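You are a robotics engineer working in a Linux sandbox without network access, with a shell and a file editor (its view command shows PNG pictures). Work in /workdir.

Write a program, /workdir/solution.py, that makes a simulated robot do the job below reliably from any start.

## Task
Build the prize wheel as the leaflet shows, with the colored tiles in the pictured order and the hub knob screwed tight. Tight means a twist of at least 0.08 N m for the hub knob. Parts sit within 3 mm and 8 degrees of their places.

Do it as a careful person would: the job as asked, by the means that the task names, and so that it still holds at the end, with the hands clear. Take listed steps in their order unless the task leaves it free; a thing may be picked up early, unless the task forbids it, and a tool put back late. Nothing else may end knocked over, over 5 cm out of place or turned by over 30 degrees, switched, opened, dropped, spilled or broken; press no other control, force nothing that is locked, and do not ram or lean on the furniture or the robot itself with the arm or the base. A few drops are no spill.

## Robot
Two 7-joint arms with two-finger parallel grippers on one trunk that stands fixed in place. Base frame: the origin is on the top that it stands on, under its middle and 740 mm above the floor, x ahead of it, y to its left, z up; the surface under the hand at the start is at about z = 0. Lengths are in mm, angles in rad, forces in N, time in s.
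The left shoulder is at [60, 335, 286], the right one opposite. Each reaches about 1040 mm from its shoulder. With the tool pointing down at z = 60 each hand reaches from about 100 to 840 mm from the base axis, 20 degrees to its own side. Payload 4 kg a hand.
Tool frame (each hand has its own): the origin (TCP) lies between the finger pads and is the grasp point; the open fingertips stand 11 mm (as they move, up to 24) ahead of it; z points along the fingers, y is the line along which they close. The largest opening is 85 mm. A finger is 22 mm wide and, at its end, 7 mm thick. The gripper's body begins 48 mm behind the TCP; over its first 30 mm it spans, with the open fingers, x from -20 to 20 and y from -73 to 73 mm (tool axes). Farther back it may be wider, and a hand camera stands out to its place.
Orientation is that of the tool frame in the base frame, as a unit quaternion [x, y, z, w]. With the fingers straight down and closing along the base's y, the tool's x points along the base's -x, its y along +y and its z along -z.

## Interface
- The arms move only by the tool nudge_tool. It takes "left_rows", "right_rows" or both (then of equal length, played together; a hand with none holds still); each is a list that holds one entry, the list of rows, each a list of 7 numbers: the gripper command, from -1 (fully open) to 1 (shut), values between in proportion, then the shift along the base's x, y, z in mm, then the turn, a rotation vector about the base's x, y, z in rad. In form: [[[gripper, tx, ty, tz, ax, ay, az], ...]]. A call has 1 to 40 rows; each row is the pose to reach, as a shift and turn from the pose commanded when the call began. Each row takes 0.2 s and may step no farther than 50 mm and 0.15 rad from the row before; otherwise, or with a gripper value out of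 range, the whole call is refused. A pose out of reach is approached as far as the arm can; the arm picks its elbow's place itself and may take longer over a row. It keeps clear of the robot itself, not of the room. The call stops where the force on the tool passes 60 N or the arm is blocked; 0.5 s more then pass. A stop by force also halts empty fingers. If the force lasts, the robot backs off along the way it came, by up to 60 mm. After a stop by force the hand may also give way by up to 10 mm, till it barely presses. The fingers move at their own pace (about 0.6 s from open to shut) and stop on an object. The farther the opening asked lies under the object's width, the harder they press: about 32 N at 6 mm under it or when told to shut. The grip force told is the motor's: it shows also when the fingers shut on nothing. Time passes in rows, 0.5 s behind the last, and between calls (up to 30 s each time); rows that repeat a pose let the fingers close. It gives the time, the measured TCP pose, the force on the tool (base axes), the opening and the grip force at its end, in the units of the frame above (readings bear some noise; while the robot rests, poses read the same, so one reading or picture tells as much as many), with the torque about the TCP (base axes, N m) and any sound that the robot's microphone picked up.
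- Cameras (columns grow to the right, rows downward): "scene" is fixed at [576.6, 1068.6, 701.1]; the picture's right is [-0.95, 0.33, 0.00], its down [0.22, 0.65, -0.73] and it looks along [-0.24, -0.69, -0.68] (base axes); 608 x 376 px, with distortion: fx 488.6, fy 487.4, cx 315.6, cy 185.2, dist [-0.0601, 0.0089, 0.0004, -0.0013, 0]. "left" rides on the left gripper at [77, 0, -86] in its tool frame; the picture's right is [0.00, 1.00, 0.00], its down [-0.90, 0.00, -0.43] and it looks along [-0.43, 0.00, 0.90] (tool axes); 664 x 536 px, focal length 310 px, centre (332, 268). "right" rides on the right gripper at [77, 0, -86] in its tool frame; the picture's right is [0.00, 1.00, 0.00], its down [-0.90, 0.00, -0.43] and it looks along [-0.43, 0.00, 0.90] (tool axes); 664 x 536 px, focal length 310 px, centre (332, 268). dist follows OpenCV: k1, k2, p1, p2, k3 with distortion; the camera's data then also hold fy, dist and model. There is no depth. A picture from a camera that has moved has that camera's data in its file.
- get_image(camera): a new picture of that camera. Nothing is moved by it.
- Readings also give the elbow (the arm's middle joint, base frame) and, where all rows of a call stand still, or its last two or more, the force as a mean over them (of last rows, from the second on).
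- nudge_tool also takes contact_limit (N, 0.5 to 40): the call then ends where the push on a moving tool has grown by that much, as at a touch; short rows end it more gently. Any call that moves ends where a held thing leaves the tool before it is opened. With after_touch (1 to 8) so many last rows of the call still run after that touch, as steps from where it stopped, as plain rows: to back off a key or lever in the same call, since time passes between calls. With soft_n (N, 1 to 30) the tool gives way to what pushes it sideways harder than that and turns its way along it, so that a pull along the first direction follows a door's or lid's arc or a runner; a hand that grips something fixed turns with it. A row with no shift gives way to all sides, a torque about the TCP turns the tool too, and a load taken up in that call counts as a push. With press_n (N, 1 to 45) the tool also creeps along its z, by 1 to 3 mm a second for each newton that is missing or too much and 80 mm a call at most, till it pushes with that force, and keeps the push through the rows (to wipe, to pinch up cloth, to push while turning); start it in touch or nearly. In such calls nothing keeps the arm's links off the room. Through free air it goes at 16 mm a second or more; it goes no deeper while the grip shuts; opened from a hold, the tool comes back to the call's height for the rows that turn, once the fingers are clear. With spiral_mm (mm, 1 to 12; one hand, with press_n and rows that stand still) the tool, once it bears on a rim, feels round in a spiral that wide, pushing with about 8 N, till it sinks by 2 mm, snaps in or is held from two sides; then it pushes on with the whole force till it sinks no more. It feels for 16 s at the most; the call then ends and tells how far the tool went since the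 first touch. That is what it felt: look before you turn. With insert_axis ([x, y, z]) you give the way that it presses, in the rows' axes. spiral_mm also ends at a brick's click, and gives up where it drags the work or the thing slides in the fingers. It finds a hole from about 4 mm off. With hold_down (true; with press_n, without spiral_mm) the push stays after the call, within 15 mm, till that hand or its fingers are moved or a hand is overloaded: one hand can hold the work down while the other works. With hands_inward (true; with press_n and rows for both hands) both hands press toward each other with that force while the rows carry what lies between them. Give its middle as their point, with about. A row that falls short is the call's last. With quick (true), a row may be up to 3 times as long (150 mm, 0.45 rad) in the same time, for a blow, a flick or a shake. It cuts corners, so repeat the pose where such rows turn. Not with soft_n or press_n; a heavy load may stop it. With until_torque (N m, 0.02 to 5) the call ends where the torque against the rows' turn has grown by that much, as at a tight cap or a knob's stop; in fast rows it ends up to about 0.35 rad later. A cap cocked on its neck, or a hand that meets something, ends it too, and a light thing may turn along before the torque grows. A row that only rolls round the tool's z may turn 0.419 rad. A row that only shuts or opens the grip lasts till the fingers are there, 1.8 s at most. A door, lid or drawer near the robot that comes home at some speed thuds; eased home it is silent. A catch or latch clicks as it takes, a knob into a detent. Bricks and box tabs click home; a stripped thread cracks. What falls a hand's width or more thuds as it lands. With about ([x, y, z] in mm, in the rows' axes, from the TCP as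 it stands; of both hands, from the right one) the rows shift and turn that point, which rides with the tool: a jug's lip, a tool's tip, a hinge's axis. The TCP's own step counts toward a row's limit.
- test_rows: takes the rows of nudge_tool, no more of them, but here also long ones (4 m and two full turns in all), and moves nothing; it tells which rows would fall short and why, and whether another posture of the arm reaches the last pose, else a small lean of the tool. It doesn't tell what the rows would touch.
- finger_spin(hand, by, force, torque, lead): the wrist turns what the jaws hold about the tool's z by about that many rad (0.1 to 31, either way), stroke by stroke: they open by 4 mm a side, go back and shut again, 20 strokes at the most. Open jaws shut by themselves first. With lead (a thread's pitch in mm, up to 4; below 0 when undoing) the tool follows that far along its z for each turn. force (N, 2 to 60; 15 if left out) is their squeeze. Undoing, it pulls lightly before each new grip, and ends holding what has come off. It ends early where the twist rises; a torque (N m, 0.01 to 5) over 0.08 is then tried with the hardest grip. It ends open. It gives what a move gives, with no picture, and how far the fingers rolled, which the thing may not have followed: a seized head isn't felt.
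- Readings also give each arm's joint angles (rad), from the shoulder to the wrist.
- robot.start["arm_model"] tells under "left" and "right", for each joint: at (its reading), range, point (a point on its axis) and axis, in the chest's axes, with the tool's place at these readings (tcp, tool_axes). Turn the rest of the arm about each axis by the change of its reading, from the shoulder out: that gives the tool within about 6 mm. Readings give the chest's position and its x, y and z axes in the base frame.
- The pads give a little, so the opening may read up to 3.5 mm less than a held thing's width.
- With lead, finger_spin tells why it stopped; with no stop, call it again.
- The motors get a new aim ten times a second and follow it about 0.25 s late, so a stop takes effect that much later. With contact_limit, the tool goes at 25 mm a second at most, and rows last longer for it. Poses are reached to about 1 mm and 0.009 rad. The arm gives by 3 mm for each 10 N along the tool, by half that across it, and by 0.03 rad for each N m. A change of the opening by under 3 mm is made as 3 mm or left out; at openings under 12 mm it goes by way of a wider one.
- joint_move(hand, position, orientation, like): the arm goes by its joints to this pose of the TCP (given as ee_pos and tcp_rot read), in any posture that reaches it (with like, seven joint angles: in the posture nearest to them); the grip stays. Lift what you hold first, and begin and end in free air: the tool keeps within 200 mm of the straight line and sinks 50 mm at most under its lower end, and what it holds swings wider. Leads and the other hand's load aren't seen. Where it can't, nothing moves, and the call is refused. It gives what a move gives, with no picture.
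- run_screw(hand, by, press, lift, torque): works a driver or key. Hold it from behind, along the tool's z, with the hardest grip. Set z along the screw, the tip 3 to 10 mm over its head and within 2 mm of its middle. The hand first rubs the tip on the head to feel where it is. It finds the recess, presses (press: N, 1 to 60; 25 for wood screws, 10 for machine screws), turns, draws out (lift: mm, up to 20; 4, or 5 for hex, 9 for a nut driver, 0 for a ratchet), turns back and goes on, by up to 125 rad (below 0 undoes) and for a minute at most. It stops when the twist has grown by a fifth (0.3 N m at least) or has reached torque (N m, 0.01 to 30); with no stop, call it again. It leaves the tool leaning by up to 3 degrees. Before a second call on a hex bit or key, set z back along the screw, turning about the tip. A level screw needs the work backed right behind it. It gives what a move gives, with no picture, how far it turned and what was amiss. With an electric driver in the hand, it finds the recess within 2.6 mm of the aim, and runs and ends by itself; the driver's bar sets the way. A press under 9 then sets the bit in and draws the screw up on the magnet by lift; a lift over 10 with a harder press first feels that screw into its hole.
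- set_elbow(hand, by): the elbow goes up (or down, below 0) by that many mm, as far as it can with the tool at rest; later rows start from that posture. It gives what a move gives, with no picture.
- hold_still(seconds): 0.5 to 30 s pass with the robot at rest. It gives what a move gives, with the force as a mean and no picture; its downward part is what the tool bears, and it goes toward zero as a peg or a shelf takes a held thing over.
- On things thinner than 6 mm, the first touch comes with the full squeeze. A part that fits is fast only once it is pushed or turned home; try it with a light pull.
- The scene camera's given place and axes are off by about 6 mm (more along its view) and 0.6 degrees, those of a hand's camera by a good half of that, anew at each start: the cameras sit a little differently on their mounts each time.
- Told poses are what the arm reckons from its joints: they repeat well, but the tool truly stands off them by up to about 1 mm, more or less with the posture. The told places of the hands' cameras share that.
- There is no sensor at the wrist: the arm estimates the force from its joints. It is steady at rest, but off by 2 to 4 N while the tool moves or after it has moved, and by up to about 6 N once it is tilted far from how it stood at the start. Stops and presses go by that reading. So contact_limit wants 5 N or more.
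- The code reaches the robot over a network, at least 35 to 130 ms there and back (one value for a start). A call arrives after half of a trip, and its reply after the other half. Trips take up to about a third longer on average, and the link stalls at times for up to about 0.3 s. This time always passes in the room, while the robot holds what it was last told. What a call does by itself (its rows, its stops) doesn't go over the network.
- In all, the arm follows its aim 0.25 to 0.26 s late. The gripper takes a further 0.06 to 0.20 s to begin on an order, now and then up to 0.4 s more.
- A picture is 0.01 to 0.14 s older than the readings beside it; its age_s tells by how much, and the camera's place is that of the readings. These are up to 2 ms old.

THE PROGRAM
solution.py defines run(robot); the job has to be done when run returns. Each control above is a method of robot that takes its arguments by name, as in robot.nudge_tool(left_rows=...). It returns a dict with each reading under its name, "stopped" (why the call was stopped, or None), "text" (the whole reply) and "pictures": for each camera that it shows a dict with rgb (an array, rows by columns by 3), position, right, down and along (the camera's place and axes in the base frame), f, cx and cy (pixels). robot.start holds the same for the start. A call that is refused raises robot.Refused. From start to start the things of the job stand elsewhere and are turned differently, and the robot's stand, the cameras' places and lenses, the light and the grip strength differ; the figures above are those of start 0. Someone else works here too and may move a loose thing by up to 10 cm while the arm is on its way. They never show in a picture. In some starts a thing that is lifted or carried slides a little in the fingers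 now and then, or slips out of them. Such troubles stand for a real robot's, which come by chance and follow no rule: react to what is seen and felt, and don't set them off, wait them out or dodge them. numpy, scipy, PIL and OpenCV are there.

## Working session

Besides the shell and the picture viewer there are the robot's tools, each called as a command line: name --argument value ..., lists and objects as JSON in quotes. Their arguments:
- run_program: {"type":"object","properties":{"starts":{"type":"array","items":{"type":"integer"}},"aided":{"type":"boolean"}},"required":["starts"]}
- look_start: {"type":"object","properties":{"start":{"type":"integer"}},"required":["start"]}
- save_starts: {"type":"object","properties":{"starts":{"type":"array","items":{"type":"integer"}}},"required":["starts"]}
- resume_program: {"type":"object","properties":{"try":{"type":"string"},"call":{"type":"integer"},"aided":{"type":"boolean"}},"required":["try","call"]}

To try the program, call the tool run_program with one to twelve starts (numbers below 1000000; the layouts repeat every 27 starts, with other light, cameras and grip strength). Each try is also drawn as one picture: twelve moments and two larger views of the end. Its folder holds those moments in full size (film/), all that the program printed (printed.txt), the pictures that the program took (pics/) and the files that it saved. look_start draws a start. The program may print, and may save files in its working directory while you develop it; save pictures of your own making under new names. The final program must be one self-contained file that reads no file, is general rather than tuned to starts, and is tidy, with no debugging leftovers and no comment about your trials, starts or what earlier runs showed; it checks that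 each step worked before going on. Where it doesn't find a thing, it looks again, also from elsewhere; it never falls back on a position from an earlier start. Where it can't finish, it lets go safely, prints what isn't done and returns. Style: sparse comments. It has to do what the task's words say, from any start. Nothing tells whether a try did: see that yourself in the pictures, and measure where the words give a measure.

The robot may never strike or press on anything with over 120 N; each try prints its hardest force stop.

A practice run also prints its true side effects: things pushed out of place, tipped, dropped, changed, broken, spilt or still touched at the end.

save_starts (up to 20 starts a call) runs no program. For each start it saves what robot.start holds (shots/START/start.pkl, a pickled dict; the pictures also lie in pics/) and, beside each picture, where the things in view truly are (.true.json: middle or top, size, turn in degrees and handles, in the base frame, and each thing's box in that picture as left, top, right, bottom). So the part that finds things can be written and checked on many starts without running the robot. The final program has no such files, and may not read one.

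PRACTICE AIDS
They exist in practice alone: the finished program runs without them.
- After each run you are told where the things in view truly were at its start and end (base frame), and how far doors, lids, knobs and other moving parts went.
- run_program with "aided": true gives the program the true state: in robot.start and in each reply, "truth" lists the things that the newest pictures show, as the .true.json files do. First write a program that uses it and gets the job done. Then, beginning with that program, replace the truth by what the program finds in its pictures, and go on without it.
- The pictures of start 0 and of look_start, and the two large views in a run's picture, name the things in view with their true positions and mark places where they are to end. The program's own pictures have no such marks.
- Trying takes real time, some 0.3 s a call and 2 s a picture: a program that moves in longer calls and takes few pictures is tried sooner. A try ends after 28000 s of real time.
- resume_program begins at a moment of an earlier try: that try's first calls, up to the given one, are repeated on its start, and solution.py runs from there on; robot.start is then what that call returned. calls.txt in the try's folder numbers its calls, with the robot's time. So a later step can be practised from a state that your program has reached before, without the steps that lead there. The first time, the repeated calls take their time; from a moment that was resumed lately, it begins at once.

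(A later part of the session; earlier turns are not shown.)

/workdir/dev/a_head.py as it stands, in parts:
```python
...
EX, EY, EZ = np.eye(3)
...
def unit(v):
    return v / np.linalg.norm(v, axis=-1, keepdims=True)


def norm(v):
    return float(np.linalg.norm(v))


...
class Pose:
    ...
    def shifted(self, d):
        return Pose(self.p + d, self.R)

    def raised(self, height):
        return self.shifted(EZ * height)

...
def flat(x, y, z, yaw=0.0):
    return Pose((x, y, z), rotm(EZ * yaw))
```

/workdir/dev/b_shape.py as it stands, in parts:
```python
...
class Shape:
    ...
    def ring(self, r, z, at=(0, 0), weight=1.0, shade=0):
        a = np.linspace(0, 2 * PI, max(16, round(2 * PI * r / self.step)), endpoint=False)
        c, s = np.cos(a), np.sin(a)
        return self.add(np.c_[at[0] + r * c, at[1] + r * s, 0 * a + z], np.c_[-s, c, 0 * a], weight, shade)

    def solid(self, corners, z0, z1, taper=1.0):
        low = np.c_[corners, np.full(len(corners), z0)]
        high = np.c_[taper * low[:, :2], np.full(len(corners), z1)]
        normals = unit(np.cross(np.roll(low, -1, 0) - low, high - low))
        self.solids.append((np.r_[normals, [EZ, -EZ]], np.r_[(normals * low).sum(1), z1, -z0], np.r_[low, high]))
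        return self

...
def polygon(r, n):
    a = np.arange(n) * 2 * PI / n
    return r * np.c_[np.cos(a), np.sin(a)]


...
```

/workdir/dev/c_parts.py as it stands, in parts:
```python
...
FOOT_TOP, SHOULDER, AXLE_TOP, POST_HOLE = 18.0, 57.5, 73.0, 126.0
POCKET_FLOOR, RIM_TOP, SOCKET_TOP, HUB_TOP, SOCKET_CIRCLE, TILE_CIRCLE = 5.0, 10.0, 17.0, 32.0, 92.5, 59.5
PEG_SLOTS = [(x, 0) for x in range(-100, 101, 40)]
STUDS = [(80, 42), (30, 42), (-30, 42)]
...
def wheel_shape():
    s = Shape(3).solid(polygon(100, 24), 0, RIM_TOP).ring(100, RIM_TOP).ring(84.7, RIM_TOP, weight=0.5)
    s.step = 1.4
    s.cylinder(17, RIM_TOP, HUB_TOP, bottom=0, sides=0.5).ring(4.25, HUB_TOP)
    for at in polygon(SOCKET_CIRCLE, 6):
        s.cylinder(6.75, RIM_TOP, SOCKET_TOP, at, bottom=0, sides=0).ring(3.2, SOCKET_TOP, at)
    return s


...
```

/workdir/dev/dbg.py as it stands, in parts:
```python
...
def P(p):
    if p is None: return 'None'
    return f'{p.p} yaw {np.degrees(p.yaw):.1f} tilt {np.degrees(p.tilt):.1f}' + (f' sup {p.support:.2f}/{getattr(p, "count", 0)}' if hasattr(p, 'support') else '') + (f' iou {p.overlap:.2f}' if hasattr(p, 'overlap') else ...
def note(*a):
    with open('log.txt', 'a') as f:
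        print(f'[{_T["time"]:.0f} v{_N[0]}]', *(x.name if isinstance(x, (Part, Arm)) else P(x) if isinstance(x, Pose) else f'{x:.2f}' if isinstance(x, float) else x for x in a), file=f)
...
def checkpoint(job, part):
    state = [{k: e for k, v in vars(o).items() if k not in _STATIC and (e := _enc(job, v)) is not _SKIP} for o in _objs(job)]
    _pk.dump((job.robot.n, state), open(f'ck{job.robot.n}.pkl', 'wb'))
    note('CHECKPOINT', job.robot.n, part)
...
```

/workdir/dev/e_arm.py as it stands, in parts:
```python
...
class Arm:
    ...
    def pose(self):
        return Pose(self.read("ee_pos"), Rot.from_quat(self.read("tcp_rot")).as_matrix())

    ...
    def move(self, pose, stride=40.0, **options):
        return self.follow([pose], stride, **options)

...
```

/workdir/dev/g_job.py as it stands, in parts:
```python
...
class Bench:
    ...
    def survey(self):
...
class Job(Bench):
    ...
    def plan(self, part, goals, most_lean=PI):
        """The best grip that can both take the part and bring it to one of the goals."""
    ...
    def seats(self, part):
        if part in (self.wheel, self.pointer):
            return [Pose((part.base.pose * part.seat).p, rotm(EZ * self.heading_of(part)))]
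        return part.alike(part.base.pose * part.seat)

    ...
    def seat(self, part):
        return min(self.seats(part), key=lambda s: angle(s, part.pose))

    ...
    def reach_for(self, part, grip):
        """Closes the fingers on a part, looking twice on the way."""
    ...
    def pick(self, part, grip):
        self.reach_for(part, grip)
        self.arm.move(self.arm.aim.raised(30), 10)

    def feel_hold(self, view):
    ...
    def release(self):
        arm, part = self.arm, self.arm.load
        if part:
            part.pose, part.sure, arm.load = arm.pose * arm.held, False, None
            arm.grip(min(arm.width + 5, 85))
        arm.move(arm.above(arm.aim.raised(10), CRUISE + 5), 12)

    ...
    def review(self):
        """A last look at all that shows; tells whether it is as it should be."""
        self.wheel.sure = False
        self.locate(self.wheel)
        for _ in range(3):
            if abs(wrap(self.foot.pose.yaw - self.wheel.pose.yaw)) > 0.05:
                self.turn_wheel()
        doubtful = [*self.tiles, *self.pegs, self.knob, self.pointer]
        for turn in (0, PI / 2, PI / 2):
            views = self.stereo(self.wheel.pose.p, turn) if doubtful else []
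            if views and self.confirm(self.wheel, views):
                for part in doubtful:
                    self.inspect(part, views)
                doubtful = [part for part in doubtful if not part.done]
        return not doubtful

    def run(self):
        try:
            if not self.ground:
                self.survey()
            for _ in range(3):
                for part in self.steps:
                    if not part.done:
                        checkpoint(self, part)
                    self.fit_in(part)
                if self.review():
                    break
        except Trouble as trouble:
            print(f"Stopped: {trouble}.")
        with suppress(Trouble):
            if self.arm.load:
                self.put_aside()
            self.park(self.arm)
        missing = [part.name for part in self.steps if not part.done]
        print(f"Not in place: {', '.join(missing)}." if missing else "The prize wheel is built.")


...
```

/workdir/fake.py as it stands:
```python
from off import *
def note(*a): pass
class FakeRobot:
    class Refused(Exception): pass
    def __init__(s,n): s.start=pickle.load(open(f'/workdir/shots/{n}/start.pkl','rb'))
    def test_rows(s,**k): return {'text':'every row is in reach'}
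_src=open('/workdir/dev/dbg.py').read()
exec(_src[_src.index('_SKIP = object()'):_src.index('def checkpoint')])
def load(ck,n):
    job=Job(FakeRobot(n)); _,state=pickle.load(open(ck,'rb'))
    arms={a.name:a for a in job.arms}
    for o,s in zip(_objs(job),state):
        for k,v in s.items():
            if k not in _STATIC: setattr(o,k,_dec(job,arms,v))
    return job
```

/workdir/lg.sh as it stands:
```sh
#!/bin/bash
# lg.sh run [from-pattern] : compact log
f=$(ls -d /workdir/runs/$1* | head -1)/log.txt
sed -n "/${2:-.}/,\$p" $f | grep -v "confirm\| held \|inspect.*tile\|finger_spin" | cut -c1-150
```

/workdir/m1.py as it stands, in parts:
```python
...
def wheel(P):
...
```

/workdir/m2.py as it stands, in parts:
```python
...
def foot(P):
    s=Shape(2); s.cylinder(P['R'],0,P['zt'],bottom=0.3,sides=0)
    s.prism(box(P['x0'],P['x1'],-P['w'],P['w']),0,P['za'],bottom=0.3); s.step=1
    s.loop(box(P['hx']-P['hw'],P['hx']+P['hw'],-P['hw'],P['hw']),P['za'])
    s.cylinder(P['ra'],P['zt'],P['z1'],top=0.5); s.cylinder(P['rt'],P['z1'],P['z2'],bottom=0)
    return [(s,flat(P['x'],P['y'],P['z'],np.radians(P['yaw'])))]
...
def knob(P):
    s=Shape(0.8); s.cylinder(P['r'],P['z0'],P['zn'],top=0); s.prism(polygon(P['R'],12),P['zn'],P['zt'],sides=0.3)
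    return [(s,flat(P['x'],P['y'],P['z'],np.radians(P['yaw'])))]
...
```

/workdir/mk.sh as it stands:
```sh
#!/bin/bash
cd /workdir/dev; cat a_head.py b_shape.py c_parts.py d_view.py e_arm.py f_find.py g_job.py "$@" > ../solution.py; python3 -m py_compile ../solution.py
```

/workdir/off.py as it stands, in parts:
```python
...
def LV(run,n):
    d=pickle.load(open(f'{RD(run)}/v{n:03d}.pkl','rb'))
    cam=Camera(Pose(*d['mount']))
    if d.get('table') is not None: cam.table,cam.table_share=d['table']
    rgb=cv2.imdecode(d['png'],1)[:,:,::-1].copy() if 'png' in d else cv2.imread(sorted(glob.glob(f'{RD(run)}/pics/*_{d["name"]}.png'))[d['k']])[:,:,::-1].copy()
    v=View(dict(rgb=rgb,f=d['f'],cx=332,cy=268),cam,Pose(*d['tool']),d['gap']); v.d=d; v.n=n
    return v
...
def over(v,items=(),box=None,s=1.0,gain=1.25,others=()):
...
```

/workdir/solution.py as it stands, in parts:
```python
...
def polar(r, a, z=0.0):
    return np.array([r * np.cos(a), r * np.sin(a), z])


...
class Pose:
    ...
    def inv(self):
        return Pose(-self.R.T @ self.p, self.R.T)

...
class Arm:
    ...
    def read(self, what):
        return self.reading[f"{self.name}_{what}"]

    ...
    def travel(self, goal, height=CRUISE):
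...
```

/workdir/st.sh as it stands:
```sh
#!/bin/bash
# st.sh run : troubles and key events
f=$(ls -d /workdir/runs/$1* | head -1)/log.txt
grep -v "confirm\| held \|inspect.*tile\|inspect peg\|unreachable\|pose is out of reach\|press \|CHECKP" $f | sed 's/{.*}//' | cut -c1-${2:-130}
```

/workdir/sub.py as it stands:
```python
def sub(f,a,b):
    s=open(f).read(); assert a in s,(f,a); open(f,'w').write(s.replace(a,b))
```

```bash
cd /workdir; sed -n '/DROPPED pointer/,$p' runs/055*/log.txt | cut -c1-230 | head -30; echo; sed -n '/DROPPED pointer/,$p' runs/057*/log.txt | grep -v " held " | cut -c1-130 | head -60
```

```text
[793 v31] DROPPED pointer [283.4 295.8 127.9] yaw 34.9 tilt 155.0
[795 v31] TROUBLE the pointer slipped out
[800 v33] recognise pointer True [237.91 314.08   5.64] yaw -139.8 tilt 0.0
[800 v33] TROUBLE the pointer can't be taken up
[810 v35] confirm wheel [386.99 342.42  24.76] yaw -145.5 tilt 0.2 sup 0.84/957 0.82
[814 v37] recognise pointer True [237.81 314.17   5.59] yaw -139.9 tilt 0.0
[814 v37] TROUBLE the pointer can't be taken up
[825 v39] confirm wheel [386.92 342.51  24.38] yaw -145.4 tilt 0.1 sup 0.86/924 0.87
[829 v41] recognise pointer True [238.07 314.11   5.85] yaw -139.8 tilt 0.0
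[829 v41] TROUBLE the pointer can't be taken up
[840 v43] confirm wheel [386.88 342.48  24.53] yaw -145.4 tilt 0.1 sup 0.87/923 0.87
[845 v45] recognise pointer True [237.96 314.15   6.03] yaw -139.7 tilt 0.0
[845 v45] TROUBLE the pointer can't be taken up
[856 v47] confirm wheel [386.87 342.51  24.62] yaw -145.4 tilt 0.1 sup 0.86/929 0.88
[856 v47] TROUBLE the pointer can't be taken up
[856 v47] GAVE UP pointer

[751 v37] DROPPED pointer [ 330.4 -245.8  128.9] yaw -42.7 tilt 179.9
[752 v37] TROUBLE the pointer slipped out
[756 v39] recognise pointer False [ 330.6 -245.8    6. ] yaw 0.0 tilt 0.0
[764 v41] recognise pointer True [ 386.82 -205.44    5.91] yaw 81.8 tilt 0.0
[764 v41] plan pointer 3.56 [ 3.47  0.   21.68] yaw 180.0 tilt 170.0 24
[772 v42] confirm pointer [ 387.21 -205.17    6.48] yaw 81.6 tilt 0.0 sup 0.96/196 0.96
[773 v43] confirm pointer [ 387.11 -205.45    6.91] yaw 81.6 tilt 0.1 sup 0.96/372 0.94
[777 v44] taken pointer [ 386.99 -205.58    6.86] yaw 81.5 tilt 0.0 sup 0.86/121 [0.34 0.12 0.05]
[782 v45] confirm post [ 326.13 -243.91   46.46] yaw 139.8 tilt 0.4 sup 0.94/96 0.96
[786 v46] touch pointer [-0.1  -0.55 14.77] [-0.5, 1.5, -1.0]
[786 v47] in pointer True [ 0.26 -0.41 15.03] yaw -0.1 tilt 0.3
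[792 v49] touch pointer [ 0.2  -0.75 14.77] [-0.5, 2.1, 1.0]
[792 v50] in pointer True [-0.19 -0.51 14.75] yaw -0.1 tilt 0.4
[797 v52] touch pointer [ 0.29 -0.89 15.07] [-0.7, 1.4, -0.4]
[797 v53] in pointer True [ 0.88 -0.52 15.  ] yaw -0.0 tilt 0.3
[803 v55] touch pointer [ 0.31 -0.81 14.17] [-0.4, 1.3, 0.9]
[803 v56] in pointer True [-1.57 -0.01 14.41] yaw -0.0 tilt 0.3
[809 v58] touch pointer [-0.02 -1.03 15.57] [-0.2, 1.9, -0.4]
[809 v59] in pointer True [ 2.5  -0.04 15.71] yaw -0.0 tilt 0.3
[815 v61] touch pointer [ 0.   -0.28  8.77] [0.4, 0.7, 0.2]
[815 v62] in pointer True [-2.25 -0.29  8.96] yaw -0.0 tilt 0.3
[817 v62] TROUBLE the pointer does not go in
[833 v65] confirm wheel [ 422.03 -326.69   25.37] yaw 138.3 tilt 0.1 sup 0.87/949 0.89
[837 v67] confirm foot [ 421.87 -326.4     0.06] yaw 139.1 tilt 0.1 sup 0.90/85 0.90
[841 v69] confirm post [ 326.34 -243.82   45.35] yaw 139.6 tilt 0.1 sup 0.95/352 0.97
[845 v71] recognise pointer True [ 273.71 -114.49    5.89] yaw 90.1 tilt 0.0
[845 v71] plan pointer 3.53 [ 1.74  0.   21.91] yaw 180.0 tilt 175.0 24
[848 v72] confirm pointer [ 273.77 -114.81    6.71] yaw 89.9 tilt 0.1 sup 0.96/275 0.94
[849 v73] confirm pointer [ 273.72 -115.02    7.18] yaw 89.9 tilt 0.2 sup 0.96/542 0.96
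[853 v74] taken pointer [ 273.76 -115.08    7.13] yaw 89.7 tilt 0.1 sup 0.73/177 [0.07 0.   0.47]
[858 v75] confirm post [ 326.   -243.89   45.44] yaw 139.2 tilt 0.1 sup 0.87/174 0.88
[864 v76] touch pointer [ 0.1  -0.92  1.79] [-0.6, 1.3, 0.7]
[865 v76] press pointer 10 [ 0.2  -1.02  1.59] [-1.3, 0.3, 8.6]
[867 v76] press pointer 18 [ 0.6  -0.92  1.59] [-2.1, 0.3, 16.9]
[867 v77] in pointer True [-0.61 -0.6   1.55] yaw 0.1 tilt 0.1
[879 v82] inspect pointer 0.91 0.90 [0.58 0.07 1.68] 2.62
```

```bash
cd /workdir && cat > t1.py <<'E'
from off import *
ims=[]
for n in (26,34,37,38,39,40,45,62):
    v=LV('057',n); ims.append(cv2.resize(over(v,[],None,0.55),(365,295)))
cv2.imwrite('v/a.png',np.vstack([np.hstack(ims[:4]),np.hstack(ims[4:])]))
E
python3 t1.py
```

```text
(no output)
```

View /workdir/v/a.png

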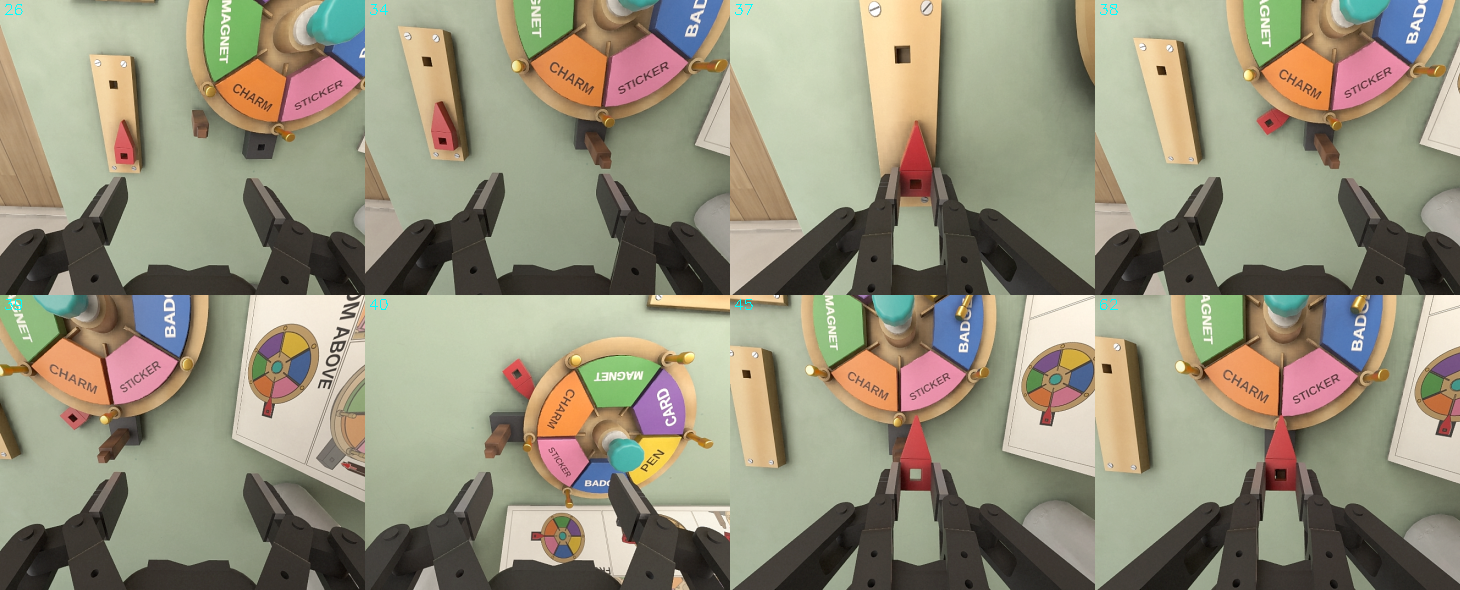

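```bash
cd /workdir && python3 - <<'E'
from sub import sub
sub('dev/g_job.py','''        self.reach_for(part, grip)
        self.arm.move(self.arm.aim.raised(30), 10)
''','''        """Lifts a part; one that lies partly under the wheel is first drawn out."""
        arm = self.arm
        self.reach_for(part, grip)
        points = part.pose(part.shape.cloud) - self.wheel.pose.p
        inmost = min(points * [1, 1, 0], key=norm)
        if self.wheel.done and points[:, 2].min() < -3 and norm(inmost) < RIM + 4:
            arm.move(arm.aim.shifted(unit(inmost) * (RIM + 6) - inmost + 1.5 * EZ), 5, contact_limit=12)
        arm.move(arm.aim.raised(30), 10)
''')
sub('dev/c_parts.py','''POCKET_FLOOR, RIM_TOP, SOCKET_TOP, HUB_TOP, SOCKET_CIRCLE, TILE_CIRCLE = 5.0, 10.0, 17.0, 32.0, 92.5, 59.5
''','''POCKET_FLOOR, RIM_TOP, SOCKET_TOP, HUB_TOP = 5.0, 10.0, 17.0, 32.0
TILE_CIRCLE, SOCKET_CIRCLE, RIM = 59.5, 92.5, 100.0
''')
sub('dev/c_parts.py','''solid(polygon(100, 24), 0, RIM_TOP).ring(100, RIM_TOP)''','''solid(polygon(RIM, 24), 0, RIM_TOP).ring(RIM, RIM_TOP)''')
E
ls runs/057*/ck*; awk '$2>749 && $2<757' runs/057*/calls.txt; ls runs/055*/ck*; awk '$2>792 && $2<798' runs/055*/calls.txt
cat > t1.py <<'E'
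from fake import *
job=load(sorted(glob.glob('runs/055*/ck*.pkl'))[-1],27)
job.pointer.pose=flat(238,314,6,np.radians(-140))
print('wheel grip, knob high', job.plan(job.wheel,[job.wheel.pose],0))
job.knob.pose=job.seat(job.knob)
g=job.plan(job.wheel,[job.wheel.pose],0); print('knob home',g and P(g.tool))
E
python3 t1.py
```

```text
runs/057_start158/ck466.pkl
runs/057_start158/ck539.pkl
runs/057_start158/ck582.pkl
593 750.7 s nudge_tool
594 752.1 s nudge_tool
595 753.1 s nudge_tool
596 753.2 s test_rows
597 753.3 s test_rows
598 754.5 s nudge_tool
599 754.6 s get_image
600 756.3 s nudge_tool
601 756.4 s get_image
runs/055_start162/ck480.pkl
runs/055_start162/ck530.pkl
runs/055_start162/ck574.pkl
585 793.3 s nudge_tool
586 794.7 s nudge_tool
587 795.7 s nudge_tool
588 795.8 s test_rows
589 796.0 s test_rows
wheel grip, knob high None
knob home [ 0.    0.   46.23] yaw -90.0 tilt 180.0
```

```bash
cd /workdir && cat > dev/z2.py <<'E'
def tweak(job):
    job.robot.n = 595 if job.arm.name == 'right' else 587
    job.arm.aim, job.arm.opening = job.arm.pose, 85
    job.pointer.pose, job.pointer.sure = Pose([*job.arm.aim.p[:2], 6]), False
    job.knob.done = job.wheel.sure = False
E
./mk.sh dbg.py z2.py && printf '/workdir/runs/057_start158/ck582.pkl\n/workdir/runs/055_start162/ck574.pkl\n' > resume.txt
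```

```text
(no output)
```

resume_program --try "057_start158" --call 595

```text
start 158: the program ran to its end; ended at 1331 s after 326 calls; force stops 0; side effects: none; picture: runs/058_start158/film.png
truly, at the start (base frame, mm): prize wheel foot middle [396.0, -302.0, 36.0], turned 138.0 degrees; ball bearing middle [733.0, -355.0, 19.0], turned 135.0 degrees; wooden wheel middle [582.0, -496.0, 16.0], turned 140.0 degrees; prize tile middle [204.0, -228.0, 7.0], turned 137.0 degrees; brass peg middle [718.0, -399.0, 27.0], turned 135.0 degrees; prize tile middle [369.0, -40.0, 7.0], turned 135.0 degrees; brass peg middle [690.0, -371.0, 27.0], turned 135.0 degrees; prize tile middle [177.0, -42.0, 7.0], turned 132.0 degrees; prize tile middle [114.0, -94.0, 7.0], turned 149.0 degrees; brass peg middle [633.0, -314.0, 27.0], turned 135.0 degrees; prize tile middle [231.0, -138.0, 7.0], turned 108.0 degrees; brass peg middle [605.0, -286.0, 27.0], turned 135.0 degrees; prize tile middle [263.0, 4.0, 7.0], turned 173.0 degrees; brass peg middle [576.0, -258.0, 27.0], turned 135.0 degrees; nylon washer middle [698.0, -320.0, 17.0], turned 135.0 degrees; pointer post middle [511.0, -160.0, 44.0], turned 135.0 degrees
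truly, at the end (base frame, mm): prize wheel foot middle [397.0, -303.0, 36.0], turned 138.0 degrees; wooden wheel middle [422.0, -326.0, 41.0], turned 139.0 degrees; prize tile middle [364.0, -316.0, 37.0], turned -101.0 degrees; prize tile middle [384.0, -371.0, 37.0], turned -42.0 degrees; brass peg middle [510.0, -296.0, 49.0], turned 113.0 degrees; prize tile middle [442.0, -382.0, 37.0], turned 19.0 degrees; brass peg middle [493.0, -387.0, 49.0], turned 108.0 degrees; prize tile middle [480.0, -337.0, 37.0], turned 79.0 degrees; brass peg middle [405.0, -417.0, 49.0], turned 108.0 degrees; prize tile middle [461.0, -282.0, 37.0], turned 140.0 degrees; brass peg middle [335.0, -357.0, 49.0], turned 139.0 degrees; prize tile middle [403.0, -270.0, 37.0], turned -161.0 degrees; brass peg middle [352.0, -266.0, 49.0], turned 140.0 degrees; nylon washer middle [423.0, -326.0, 59.0], turned 147.0 degrees; pointer post middle [329.0, -241.0, 46.0], turned -132.0 degrees; red pointer middle [342.0, -253.0, 79.0], turned 138.0 degrees
The prize wheel is built.
```

resume_program --try "055_start162" --call 587

```text
start 162: the program ran to its end; ended at 1209 s after 221 calls; force stops 0; side effects: none; picture: runs/059_start162/film.png
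truly, at the start (base frame, mm): prize wheel foot middle [359.0, 322.0, 36.0], turned -147.0 degrees; ball bearing middle [427.0, 662.0, 19.0], turned -135.0 degrees; wooden wheel middle [587.0, 496.0, 16.0], turned -135.0 degrees; prize tile middle [274.0, 154.0, 7.0], turned -134.0 degrees; brass peg middle [470.0, 647.0, 27.0], turned -135.0 degrees; prize tile middle [144.0, 273.0, 7.0], turned -152.0 degrees; brass peg middle [442.0, 619.0, 27.0], turned -135.0 degrees; prize tile middle [103.0, 104.0, 7.0], turned -122.0 degrees; brass peg middle [414.0, 590.0, 27.0], turned -135.0 degrees; prize tile middle [187.0, 53.0, 7.0], turned -113.0 degrees; brass peg middle [385.0, 562.0, 27.0], turned -135.0 degrees; prize tile middle [193.0, 186.0, 7.0], turned -147.0 degrees; brass peg middle [357.0, 534.0, 27.0], turned -135.0 degrees; prize tile middle [28.0, 210.0, 7.0], turned -120.0 degrees; brass peg middle [329.0, 506.0, 27.0], turned -135.0 degrees; nylon washer middle [391.0, 627.0, 17.0], turned -135.0 degrees
truly, at the end (base frame, mm): prize wheel foot middle [363.0, 325.0, 36.0], turned -147.0 degrees; wooden wheel middle [391.0, 344.0, 41.0], turned -147.0 degrees; prize tile middle [365.0, 291.0, 37.0], turned -27.0 degrees; prize tile middle [424.0, 295.0, 37.0], turned 33.0 degrees; brass peg middle [387.0, 436.0, 49.0], turned -139.0 degrees; prize tile middle [450.0, 347.0, 37.0], turned 93.0 degrees; brass peg middle [469.0, 394.0, 49.0], turned 175.0 degrees; prize tile middle [418.0, 397.0, 37.0], turned 153.0 degrees; brass peg middle [474.0, 302.0, 49.0], turned 176.0 degrees; prize tile middle [359.0, 393.0, 37.0], turned -147.0 degrees; brass peg middle [396.0, 252.0, 49.0], turned -170.0 degrees; prize tile middle [331.0, 340.0,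 37.0], turned -87.0 degrees; brass peg middle [314.0, 294.0, 49.0], turned 145.0 degrees; nylon washer middle [392.0, 344.0, 59.0], turned 153.0 degrees; pointer post middle [286.0, 274.0, 46.0], turned 124.0 degrees; red pointer middle [300.0, 284.0, 79.0], turned -146.0 degrees
The prize wheel is built.
```

```bash
cd /workdir; for r in 058 059; do echo "== $r"; ./st.sh $r 110 | head -45; done
```

```text
== 058
[757 v2] plan knob 0.01 [ 0.    0.   22.62] yaw -150.0 tilt 180.0 29.60
[759 v3] TROUBLE the knob is not where it was
[764 v5] recognise knob False [ 422.79 -325.56   81.19] yaw 109.1 tilt 0.1
[769 v7] recognise knob False [ 422.79 -325.56   81.19] yaw 109.1 tilt 0.1
[774 v9] recognise knob True [ 580.64 -226.02   21.31] yaw 112.6 tilt 180.0
[774 v9] plan knob 28.49 [ -9.31  -5.37 -25.05] yaw -150.0 tilt 50.0 17.80
[792 v12] taken knob [ 581.02 -226.62   21.79] yaw 112.5 tilt 179.5 sup 0.69/113 [ 0.36 -0.03  0.08]
[812 v15] recognise knob True [ 589.79 -436.42   15.53] yaw 172.0 tilt 95.5
[812 v15] plan knob 11.78 [-14.61  -8.44  11.87] yaw 30.0 tilt 115.0 29.60
[832 v18] taken knob [ 589.69 -436.96   15.39] yaw 170.7 tilt 95.7 sup 0.91/115 [-0.31 -0.02  0.32]
[849 v21] recognise knob True [ 593.29 -434.03   13.  ] yaw -85.7 tilt 67.2
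[849 v21] plan knob 9.24 [-10.36  -5.98  18.26] yaw 30.0 tilt 140.0 29.60
[858 v24] taken knob [ 593.25 -434.27   13.06] yaw -85.6 tilt 67.3 sup 0.92/75 [0.22 0.07 0.28]
[876 v27] recognise knob True [ 593.69 -434.31   13.25] yaw -120.0 tilt 0.0
[876 v27] plan knob 0.08 [ 0.    0.   22.62] yaw 30.0 tilt 180.0 29.60
[884 v30] taken knob [ 593.68 -434.74   13.42] yaw -120.1 tilt 0.0 sup 0.85/104 [0.04 0.02 0.35]
[894 v32] touch knob [ 0.33 -0.81  6.92] [0.9, 0.9, 0.4]
[896 v33] in knob True [-0.25  0.49  7.15] yaw -0.0 tilt 0.0
[902 v35] inspect knob 0.92 0.95 [0.38 0.28 6.76] 0.20
[902 v35] plan knob 0.02 [ 0.    0.   22.62] yaw 30.0 tilt 180.0 29.60
[910 v38] taken knob [ 423.24 -325.47   81.28] yaw -100.8 tilt 0.2 sup 0.84/104 [ 0.25 -0.01 -0.  ]
[971 v38]     right finger_spin  F [0.6, 1.5, -0.2] gap 44.00 ['fingers rolled: 15.184', 'strokes: 6']
[1044 v38]     right finger_spin  F [-1.0, 0.9, -0.7] gap 44.00 ['fingers rolled: 15.708', 'strokes: 6']
[1093 v38]     right finger_spin  F [-0.1, 1.0, -0.4] gap 44.30 ['fingers rolled: 6.51', 'strokes: 5', 'stoppe
[1097 v40] inspect knob 0.90 0.94 [0.5  0.03 1.08] 0.23
[1101 v42] recognise pointer False [ 330.9 -246.1    6. ] yaw 0.0 tilt 0.0
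[1108 v44] recognise pointer True [ 236.54 -167.16    5.78] yaw 77.5 tilt 0.0
[1108 v44] plan pointer 5.44 [ 3.47 -0.   21.68] yaw -0.0 tilt 170.0 24
[1118 v47] taken pointer [ 236.71 -166.96    6.75] yaw 77.5 tilt 0.2 sup 0.95/172 [ 0.15 -0.02  0.58]
[1123 v48] TROUBLE the post is not where it was
[1138 v54] recognise post True [ 461.   -199.34    7.37] yaw 170.4 tilt 89.2
[1160 v59] inspect knob 0.88 0.97 [0.25 0.29 0.44] 0.09
[1160 v59] inspect pointer 0.12 0.00 [ 0.35 -0.24  8.28] 2.92
[1181 v60]     right set_elbow  F [0.5, 0.6, -2.0] gap 85.30 ['right hand out of reach, approached as far as t
[1181 v61] inspect pointer 0.20 0.00 [ 4.06 -0.49  2.59] 11.69
[1188 v63] inspect pointer 0.25 0.00 [ 2.38  0.42 -1.93] 2.46
[1194 v65] recognise pointer True [ 253.3  -113.98    5.92] yaw 89.9 tilt 0.0
[1194 v65] plan pointer 3.73 [ 3.47  0.   21.68] yaw 180.0 tilt 170.0 24
[1203 v68] taken pointer [ 253.8  -114.85    7.53] yaw 89.7 tilt 0.1 sup 0.90/214 [ 0.39  0.06 -0.03]
[1227 v71] recognise post True [ 461.04 -199.13    7.14] yaw -142.7 tilt 90.0
[1227 v71] plan post 18.50 [-20.     0.    25.69] yaw -0.0 tilt 135.0 14
[1237 v74] taken post [ 460.24 -199.31    7.25] yaw -160.1 tilt 89.6 sup 0.81/124 [ 0.27 -0.1   1.07]
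[1250 v76] touch post [-0.06 -1.06 -0.41] [0.9, -0.8, 3.3]
[1252 v77] in post True [-0.61  0.27 -0.87] yaw 0.1 tilt 0.4
[1258 v79] inspect post 0.89 0.93 [ 0.53 -0.05  2.74] 0.48
== 059
[800 v2] plan knob 0.02 [ 0.    0.   22.62] yaw 90.0 tilt 180.0 29.60
[808 v5] taken knob [386.83 342.53  80.63] yaw -55.4 tilt 0.2 sup 0.94/109 [ 0.14 -0.03 -0.02]
[872 v5]     left finger_spin  F [1.0, 0.9, -1.2] gap 44.00 ['fingers rolled: 17.104', 'strokes: 6']
[944 v5]     left finger_spin  F [-1.6, 1.0, -1.5] gap 44.00 ['fingers rolled: 15.708', 'strokes: 6']
[982 v5]     left finger_spin  F [0.2, -1.0, -1.8] gap 44.00 ['fingers rolled: 4.835', 'strokes: 4', 'stopped:
[986 v7] inspect knob 0.89 0.94 [-0.24 -0.21  1.22] 0.24
[991 v9] recognise pointer True [237.98 313.77   5.69] yaw -139.7 tilt 0.0
[991 v9] TROUBLE the pointer can't be taken up
[1001 v11] plan wheel 9.01 [ 0.    0.   46.23] yaw 120.0 tilt 180.0 34
[1010 v14] taken wheel [386.42 342.84  24.66] yaw -146.0 tilt 0.1 sup 0.89/294 [ 0.03 -0.06  0.32]
[1022 v16] recognise pointer True [238.   313.98   5.92] yaw -139.7 tilt 0.0
[1022 v16] plan pointer 8.07 [-7.35  0.   22.19] yaw 180.0 tilt 160.0 24
[1031 v19] taken pointer [238.6  313.94   6.05] yaw -139.9 tilt 0.2 sup 0.89/227 [ 0.3  -0.04  0.39]
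[1042 v21] touch pointer [0.66 0.07 1.26] [0.7, 0.3, 2.9]
[1045 v22] in pointer True [-0.89  0.37  1.39] yaw 0.0 tilt 0.0
[1058 v27] inspect pointer 0.93 0.84 [2.19 0.92 2.  ] 5.35
[1058 v27] plan pointer 0.07 [ 0.    0.   19.98] yaw 180.0 tilt 180.0 24
[1065 v30] taken pointer [352.31 317.28  80.62] yaw -147.2 tilt 5.1 sup 0.71/171 [ 0.49 -0.07 -0.69]
[1075 v32] touch pointer [-0.01  0.11  0.61] [0.2, 1.9, 0.0]
[1077 v33] in pointer True [-0.24  0.14  0.45] yaw 0.2 tilt 0.3
[1089 v38] inspect pointer 0.95 0.86 [ 0.23 -0.22  1.54] 3.77
[1093 v40] plan wheel 8.96 [ 0.    0.   46.23] yaw 180.0 tilt 180.0 34
[1106 v43] taken wheel [457.49 384.71  24.53] yaw -139.2 tilt 0.2 sup 0.84/310 [-0.17 -0.03 -0.11]
[1117 v45] plan peg 0.06 [ 0.    0.   31.29] yaw 60.0 tilt 180.0 9.60
[1125 v48] taken peg [461.47 404.68  48.49] yaw 10.9 tilt 0.2 sup 0.95/58 [-0.16  0.23 -0.6 ]
[1138 v52] inspect knob 0.88 0.95 [0.53 0.3  0.79] 0.41
[1138 v52] inspect pointer 0.88 0.91 [6.88 0.57 0.94] 11.01
[1146 v54] inspect pointer 0.50 0.91 [6.15 0.64 1.92] 10.18
[1158 v56] inspect pointer 0.89 0.72 [7.31 1.86 1.77] 8.98
[1158 v56] plan pointer 0.53 [ 0.    0.   19.98] yaw -0.0 tilt 180.0 24
[1166 v59] taken pointer [292.05 277.8   80.7 ] yaw -146.5 tilt 9.0 sup 0.89/179 [0.01 0.04 0.18]
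[1176 v61] touch pointer [-0.31 -0.49  0.37] [0.6, 1.1, 1.4]
[1177 v62] in pointer True [-0.14  0.43  0.28] yaw -0.1 tilt 0.2
[1188 v67] inspect pointer 0.91 0.79 [-0.73 -0.09  1.52] 5.08
[1196 v71] inspect knob 0.86 0.95 [0.25 0.   0.68] 0.43
[1196 v71] inspect pointer 0.84 0.84 [-0.16  0.26  1.34] 4.15
```

```bash
cd /workdir && python3 - <<'E'
from sub import sub
sub('dev/g_job.py','''        doubtful = [*self.tiles, *self.pegs, self.knob, self.pointer]
''','''        doubtful = [part for part in (*self.tiles, *self.pegs, self.knob, self.pointer) if part.done]
''')
sub('dev/g_job.py','''        return not doubtful
''','''        return all(part.done for part in self.steps)
''')
E
cat > dev/z2.py <<'E'
def tweak(job):
    arm, part = job.arm, job.pointer
    grip = job.plan(part, [s.raised(6) for s in job.seats(part)])
    job.pick(part, grip)
    a = job.foot.pose.yaw + 0.7
    goal = flat(*(job.wheel.pose.p * [1, 1, 0] + polar(126, a, 7.5)), a)
    tool = goal * arm.held.inv()
    arm.travel(tool.shifted(polar(40, a, 20)))
    arm.move(tool.shifted(polar(40, a)), 6)
    arm.move(tool, 6, contact_limit=8)
    job.release()
    note('placed', part.pose)
E
./mk.sh dbg.py z2.py && echo /workdir/runs/048_start158/ck531.pkl > resume.txt
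cat > final.py <<'E'
import re
src = ''.join(open(f'/workdir/dev/{n}.py').read() for n in 'a_head b_shape c_parts d_view e_arm f_find g_job'.split())
src = src.replace('''            if not self.ground:
                self.survey()
''', '''            self.survey()
''').replace('''                    if not part.done:
                        checkpoint(self, part)
''', '')
src = re.sub(r'^ *note\(.*\n', '', src, flags=re.M)
assert 'checkpoint' not in src and 'note(' not in src and 'open(' not in src
compile(src, 'solution.py', 'exec')
open('/workdir/final_solution.py', 'w').write(src)
E
python3 final.py; wc final_solution.py; python3 -m pyflakes final_solution.py 2>&1 | head; awk 'length>125' final_solution.py | wc -l; awk 'length>130 {print length": "$0}' final_solution.py; grep -n "#" final_solution.py | grep -v -- "-----" | cut -c1-170
```

```text
 1832 10819 88536 final_solution.py
python3.13: No module named pyflakes
8
255:# The leaflet's view from above, counter-clockwise from the pointer.
323:WASHER_FACE = Shape(0.9).solid(polygon(13, 24), -2, 2).ring(13, 2, shade=-1)  # on the hub, its side doesn't show
378:# Log(R/G), log(B/G) and log(G), each less that of the table.
497:        if shape.brass and pose.p[2] < 10:  # lying, it mirrors the table, but yellower
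499:        else:  # edges just inside the outline would be taken for it
602:CRUISE, OVERHEAD = 100.0, 320.0  # heights that clear the kit, and the leaflet too
998:    colours: list  # sets of colours to look for
999:    rests: list  # orientations in which it may lie
1000:    level: float = 0.0  # height of its origin when it stands on the table
1001:    turns: int = 1  # how many turns about its axis look alike; 0 for a round part
1002:    flips: bool = False  # whether it is the same either way up
1005:    seat: Pose = None  # in the frame of the base
1006:    entry: float = 0.0  # how far above the seat it may first meet the base
1007:    drop: float = 0.0  # how far above the seat the fingers may let go
1008:    pushes: tuple = (7,)  # with which it is pressed into the seat
1009:    slender: bool = False  # too much so to stand on the table
1010:    tilts: tuple = (0, PI)  # of its axis, when it is at rest
1011:    stands: list = ()  # rare orientations, tried only at close range
1013:    sure: bool = False  # measured from nearby, and not missed since
1024:    tool: Pose  # in the frame of the part
1061:DROOP = Pose((0, 0, 0.4), rotm(EY * -0.07))  # of the pointer, in the play on its post
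1121:        self.home = None  # where the wheel belongs while it is drawn aside
1272:        if pose.count < 25:  # too little of it shows to tell
1499:        swivel = 0 if part in self.pegs else 0.1  # a peg's tip shows too faintly to tell
1500:        roll = 0.05 if part is self.knob else 0.004  # its tapered head tips sideways
1554:        if now > 1.9:  # let go past the upright, it topples onto its other side
1602:        sidestep = Pose((0, 22 * (part is self.pointer), 0))  # it would hide the post
```

resume_program --try "048_start158" --call 531

```text
start 158: the program crashed; ended at 862 s after 9 calls; force stops 0; side effects: wheel pointer is still touched; picture: runs/060_start158/film.png
truly, at the start (base frame, mm): prize wheel foot middle [396.0, -302.0, 36.0], turned 138.0 degrees; ball bearing middle [733.0, -355.0, 19.0], turned 135.0 degrees; wooden wheel middle [582.0, -496.0, 16.0], turned 140.0 degrees; prize tile middle [204.0, -228.0, 7.0], turned 137.0 degrees; brass peg middle [718.0, -399.0, 27.0], turned 135.0 degrees; prize tile middle [369.0, -40.0, 7.0], turned 135.0 degrees; brass peg middle [690.0, -371.0, 27.0], turned 135.0 degrees; prize tile middle [177.0, -42.0, 7.0], turned 132.0 degrees; prize tile middle [114.0, -94.0, 7.0], turned 149.0 degrees; brass peg middle [633.0, -314.0, 27.0], turned 135.0 degrees; prize tile middle [231.0, -138.0, 7.0], turned 108.0 degrees; brass peg middle [605.0, -286.0, 27.0], turned 135.0 degrees; prize tile middle [263.0, 4.0, 7.0], turned 173.0 degrees; brass peg middle [576.0, -258.0, 27.0], turned 135.0 degrees; nylon washer middle [698.0, -320.0, 17.0], turned 135.0 degrees; pointer post middle [511.0, -160.0, 44.0], turned 135.0 degrees
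truly, at the end (base frame, mm): prize wheel foot middle [397.0, -303.0, 36.0], turned 138.0 degrees; wooden wheel middle [422.0, -327.0, 41.0], turned 139.0 degrees; prize tile middle [364.0, -316.0, 37.0], turned -101.0 degrees; brass peg middle [440.0, -236.0, 49.0], turned 140.0 degrees; prize tile middle [383.0, -371.0, 37.0], turned -42.0 degrees; prize tile middle [441.0, -382.0, 37.0], turned 19.0 degrees; prize tile middle [480.0, -338.0, 37.0], turned 79.0 degrees; brass peg middle [405.0, -417.0, 49.0], turned 108.0 degrees; prize tile middle [461.0, -282.0, 37.0], turned 140.0 degrees; brass peg middle [335.0, -357.0, 49.0], turned 139.0 degrees; prize tile middle [403.0, -270.0, 37.0], turned -161.0 degrees; brass peg middle [352.0, -266.0, 49.0], turned 140.0 degrees; pointer post middle [329.0, -242.0, 46.0], turned 139.0 degrees; red pointer middle [458.0, -117.0, 52.0], turned 133.0 degrees; hub knob middle [422.0, -326.0, 75.0], turned 139.0 degrees
Traceback (most recent call last):
  File "solution.py", line 1945, in run
    if 'tweak' in globals(): tweak(job)
                             ~~~~~^^^^^
  File "solution.py", line 1963, in tweak
    arm.travel(tool.shifted(polar(40, a, 20)))
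    ~~~~~~~~~~^^^^^^^^^^^^^^^^^^^^^^^^^^^^^^^^
  File "solution.py", line 807, in travel
    stopped = self.follow(self.route(goal, height), 26 if self.load else 40)
                          ~~~~~~~~~~^^^^^^^^^^^^^^
  File "solution.py", line 778, in route
    raise Trouble("a pose is out of reach")
<run_path>.Trouble: a pose is out of reach
```

```bash
cd /workdir; ./lg.sh 060 | cut -c1-120 | head -30; awk '$2>880 && $2<905' runs/060*/calls.txt | grep nudge | tr '\n' ';'
```

```text
[0 v0] plan pointer 0.13 [ 0.    0.   19.98] yaw 180.0 tilt 180.0 24
[860 v3] taken pointer [ 446.33 -102.73   21.92] yaw 133.3 tilt 0.0 sup 0.90/189 [ 0.36 -0.13 -0.06]
[862 v3] TROUBLE a pose is out of reach
```

```bash
cd /workdir && ls && cat dev/z2.py && cat resume.txt && python3 final.py && wc final_solution.py
```

```text
P6.pkl
R.pkl
__pycache__
col.py
col2.py
dev
dev_old
dev_old2
dev_old3
dev_old4
dev_old5
ev.py
fake.py
final.py
final_solution.py
geo.py
grid.py
kn.py
lg.sh
m1.py
m2.py
m3.py
meas.py
mk.sh
mont.py
off.py
pics
pt.py
resume.txt
runs
shots
solution.py
st.sh
start0
sub.py
t.txt
t1.py
t10.py
t11.py
t2.py
t3.py
t4.py
t5.py
t6.py
t7.py
t8.py
t9.py
tr.py
v
v1.py
v2.py
def tweak(job):
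    arm, part = job.arm, job.pointer
    grip = job.plan(part, [s.raised(6) for s in job.seats(part)])
    job.pick(part, grip)
    a = job.foot.pose.yaw + 0.7
    goal = flat(*(job.wheel.pose.p * [1, 1, 0] + polar(126, a, 7.5)), a)
    tool = goal * arm.held.inv()
    arm.travel(tool.shifted(polar(40, a, 20)))
    arm.move(tool.shifted(polar(40, a)), 6)
    arm.move(tool, 6, contact_limit=8)
    job.release()
    note('placed', part.pose)
/workdir/runs/048_start158/ck531.pkl
 1832 10819 88536 final_solution.py
```

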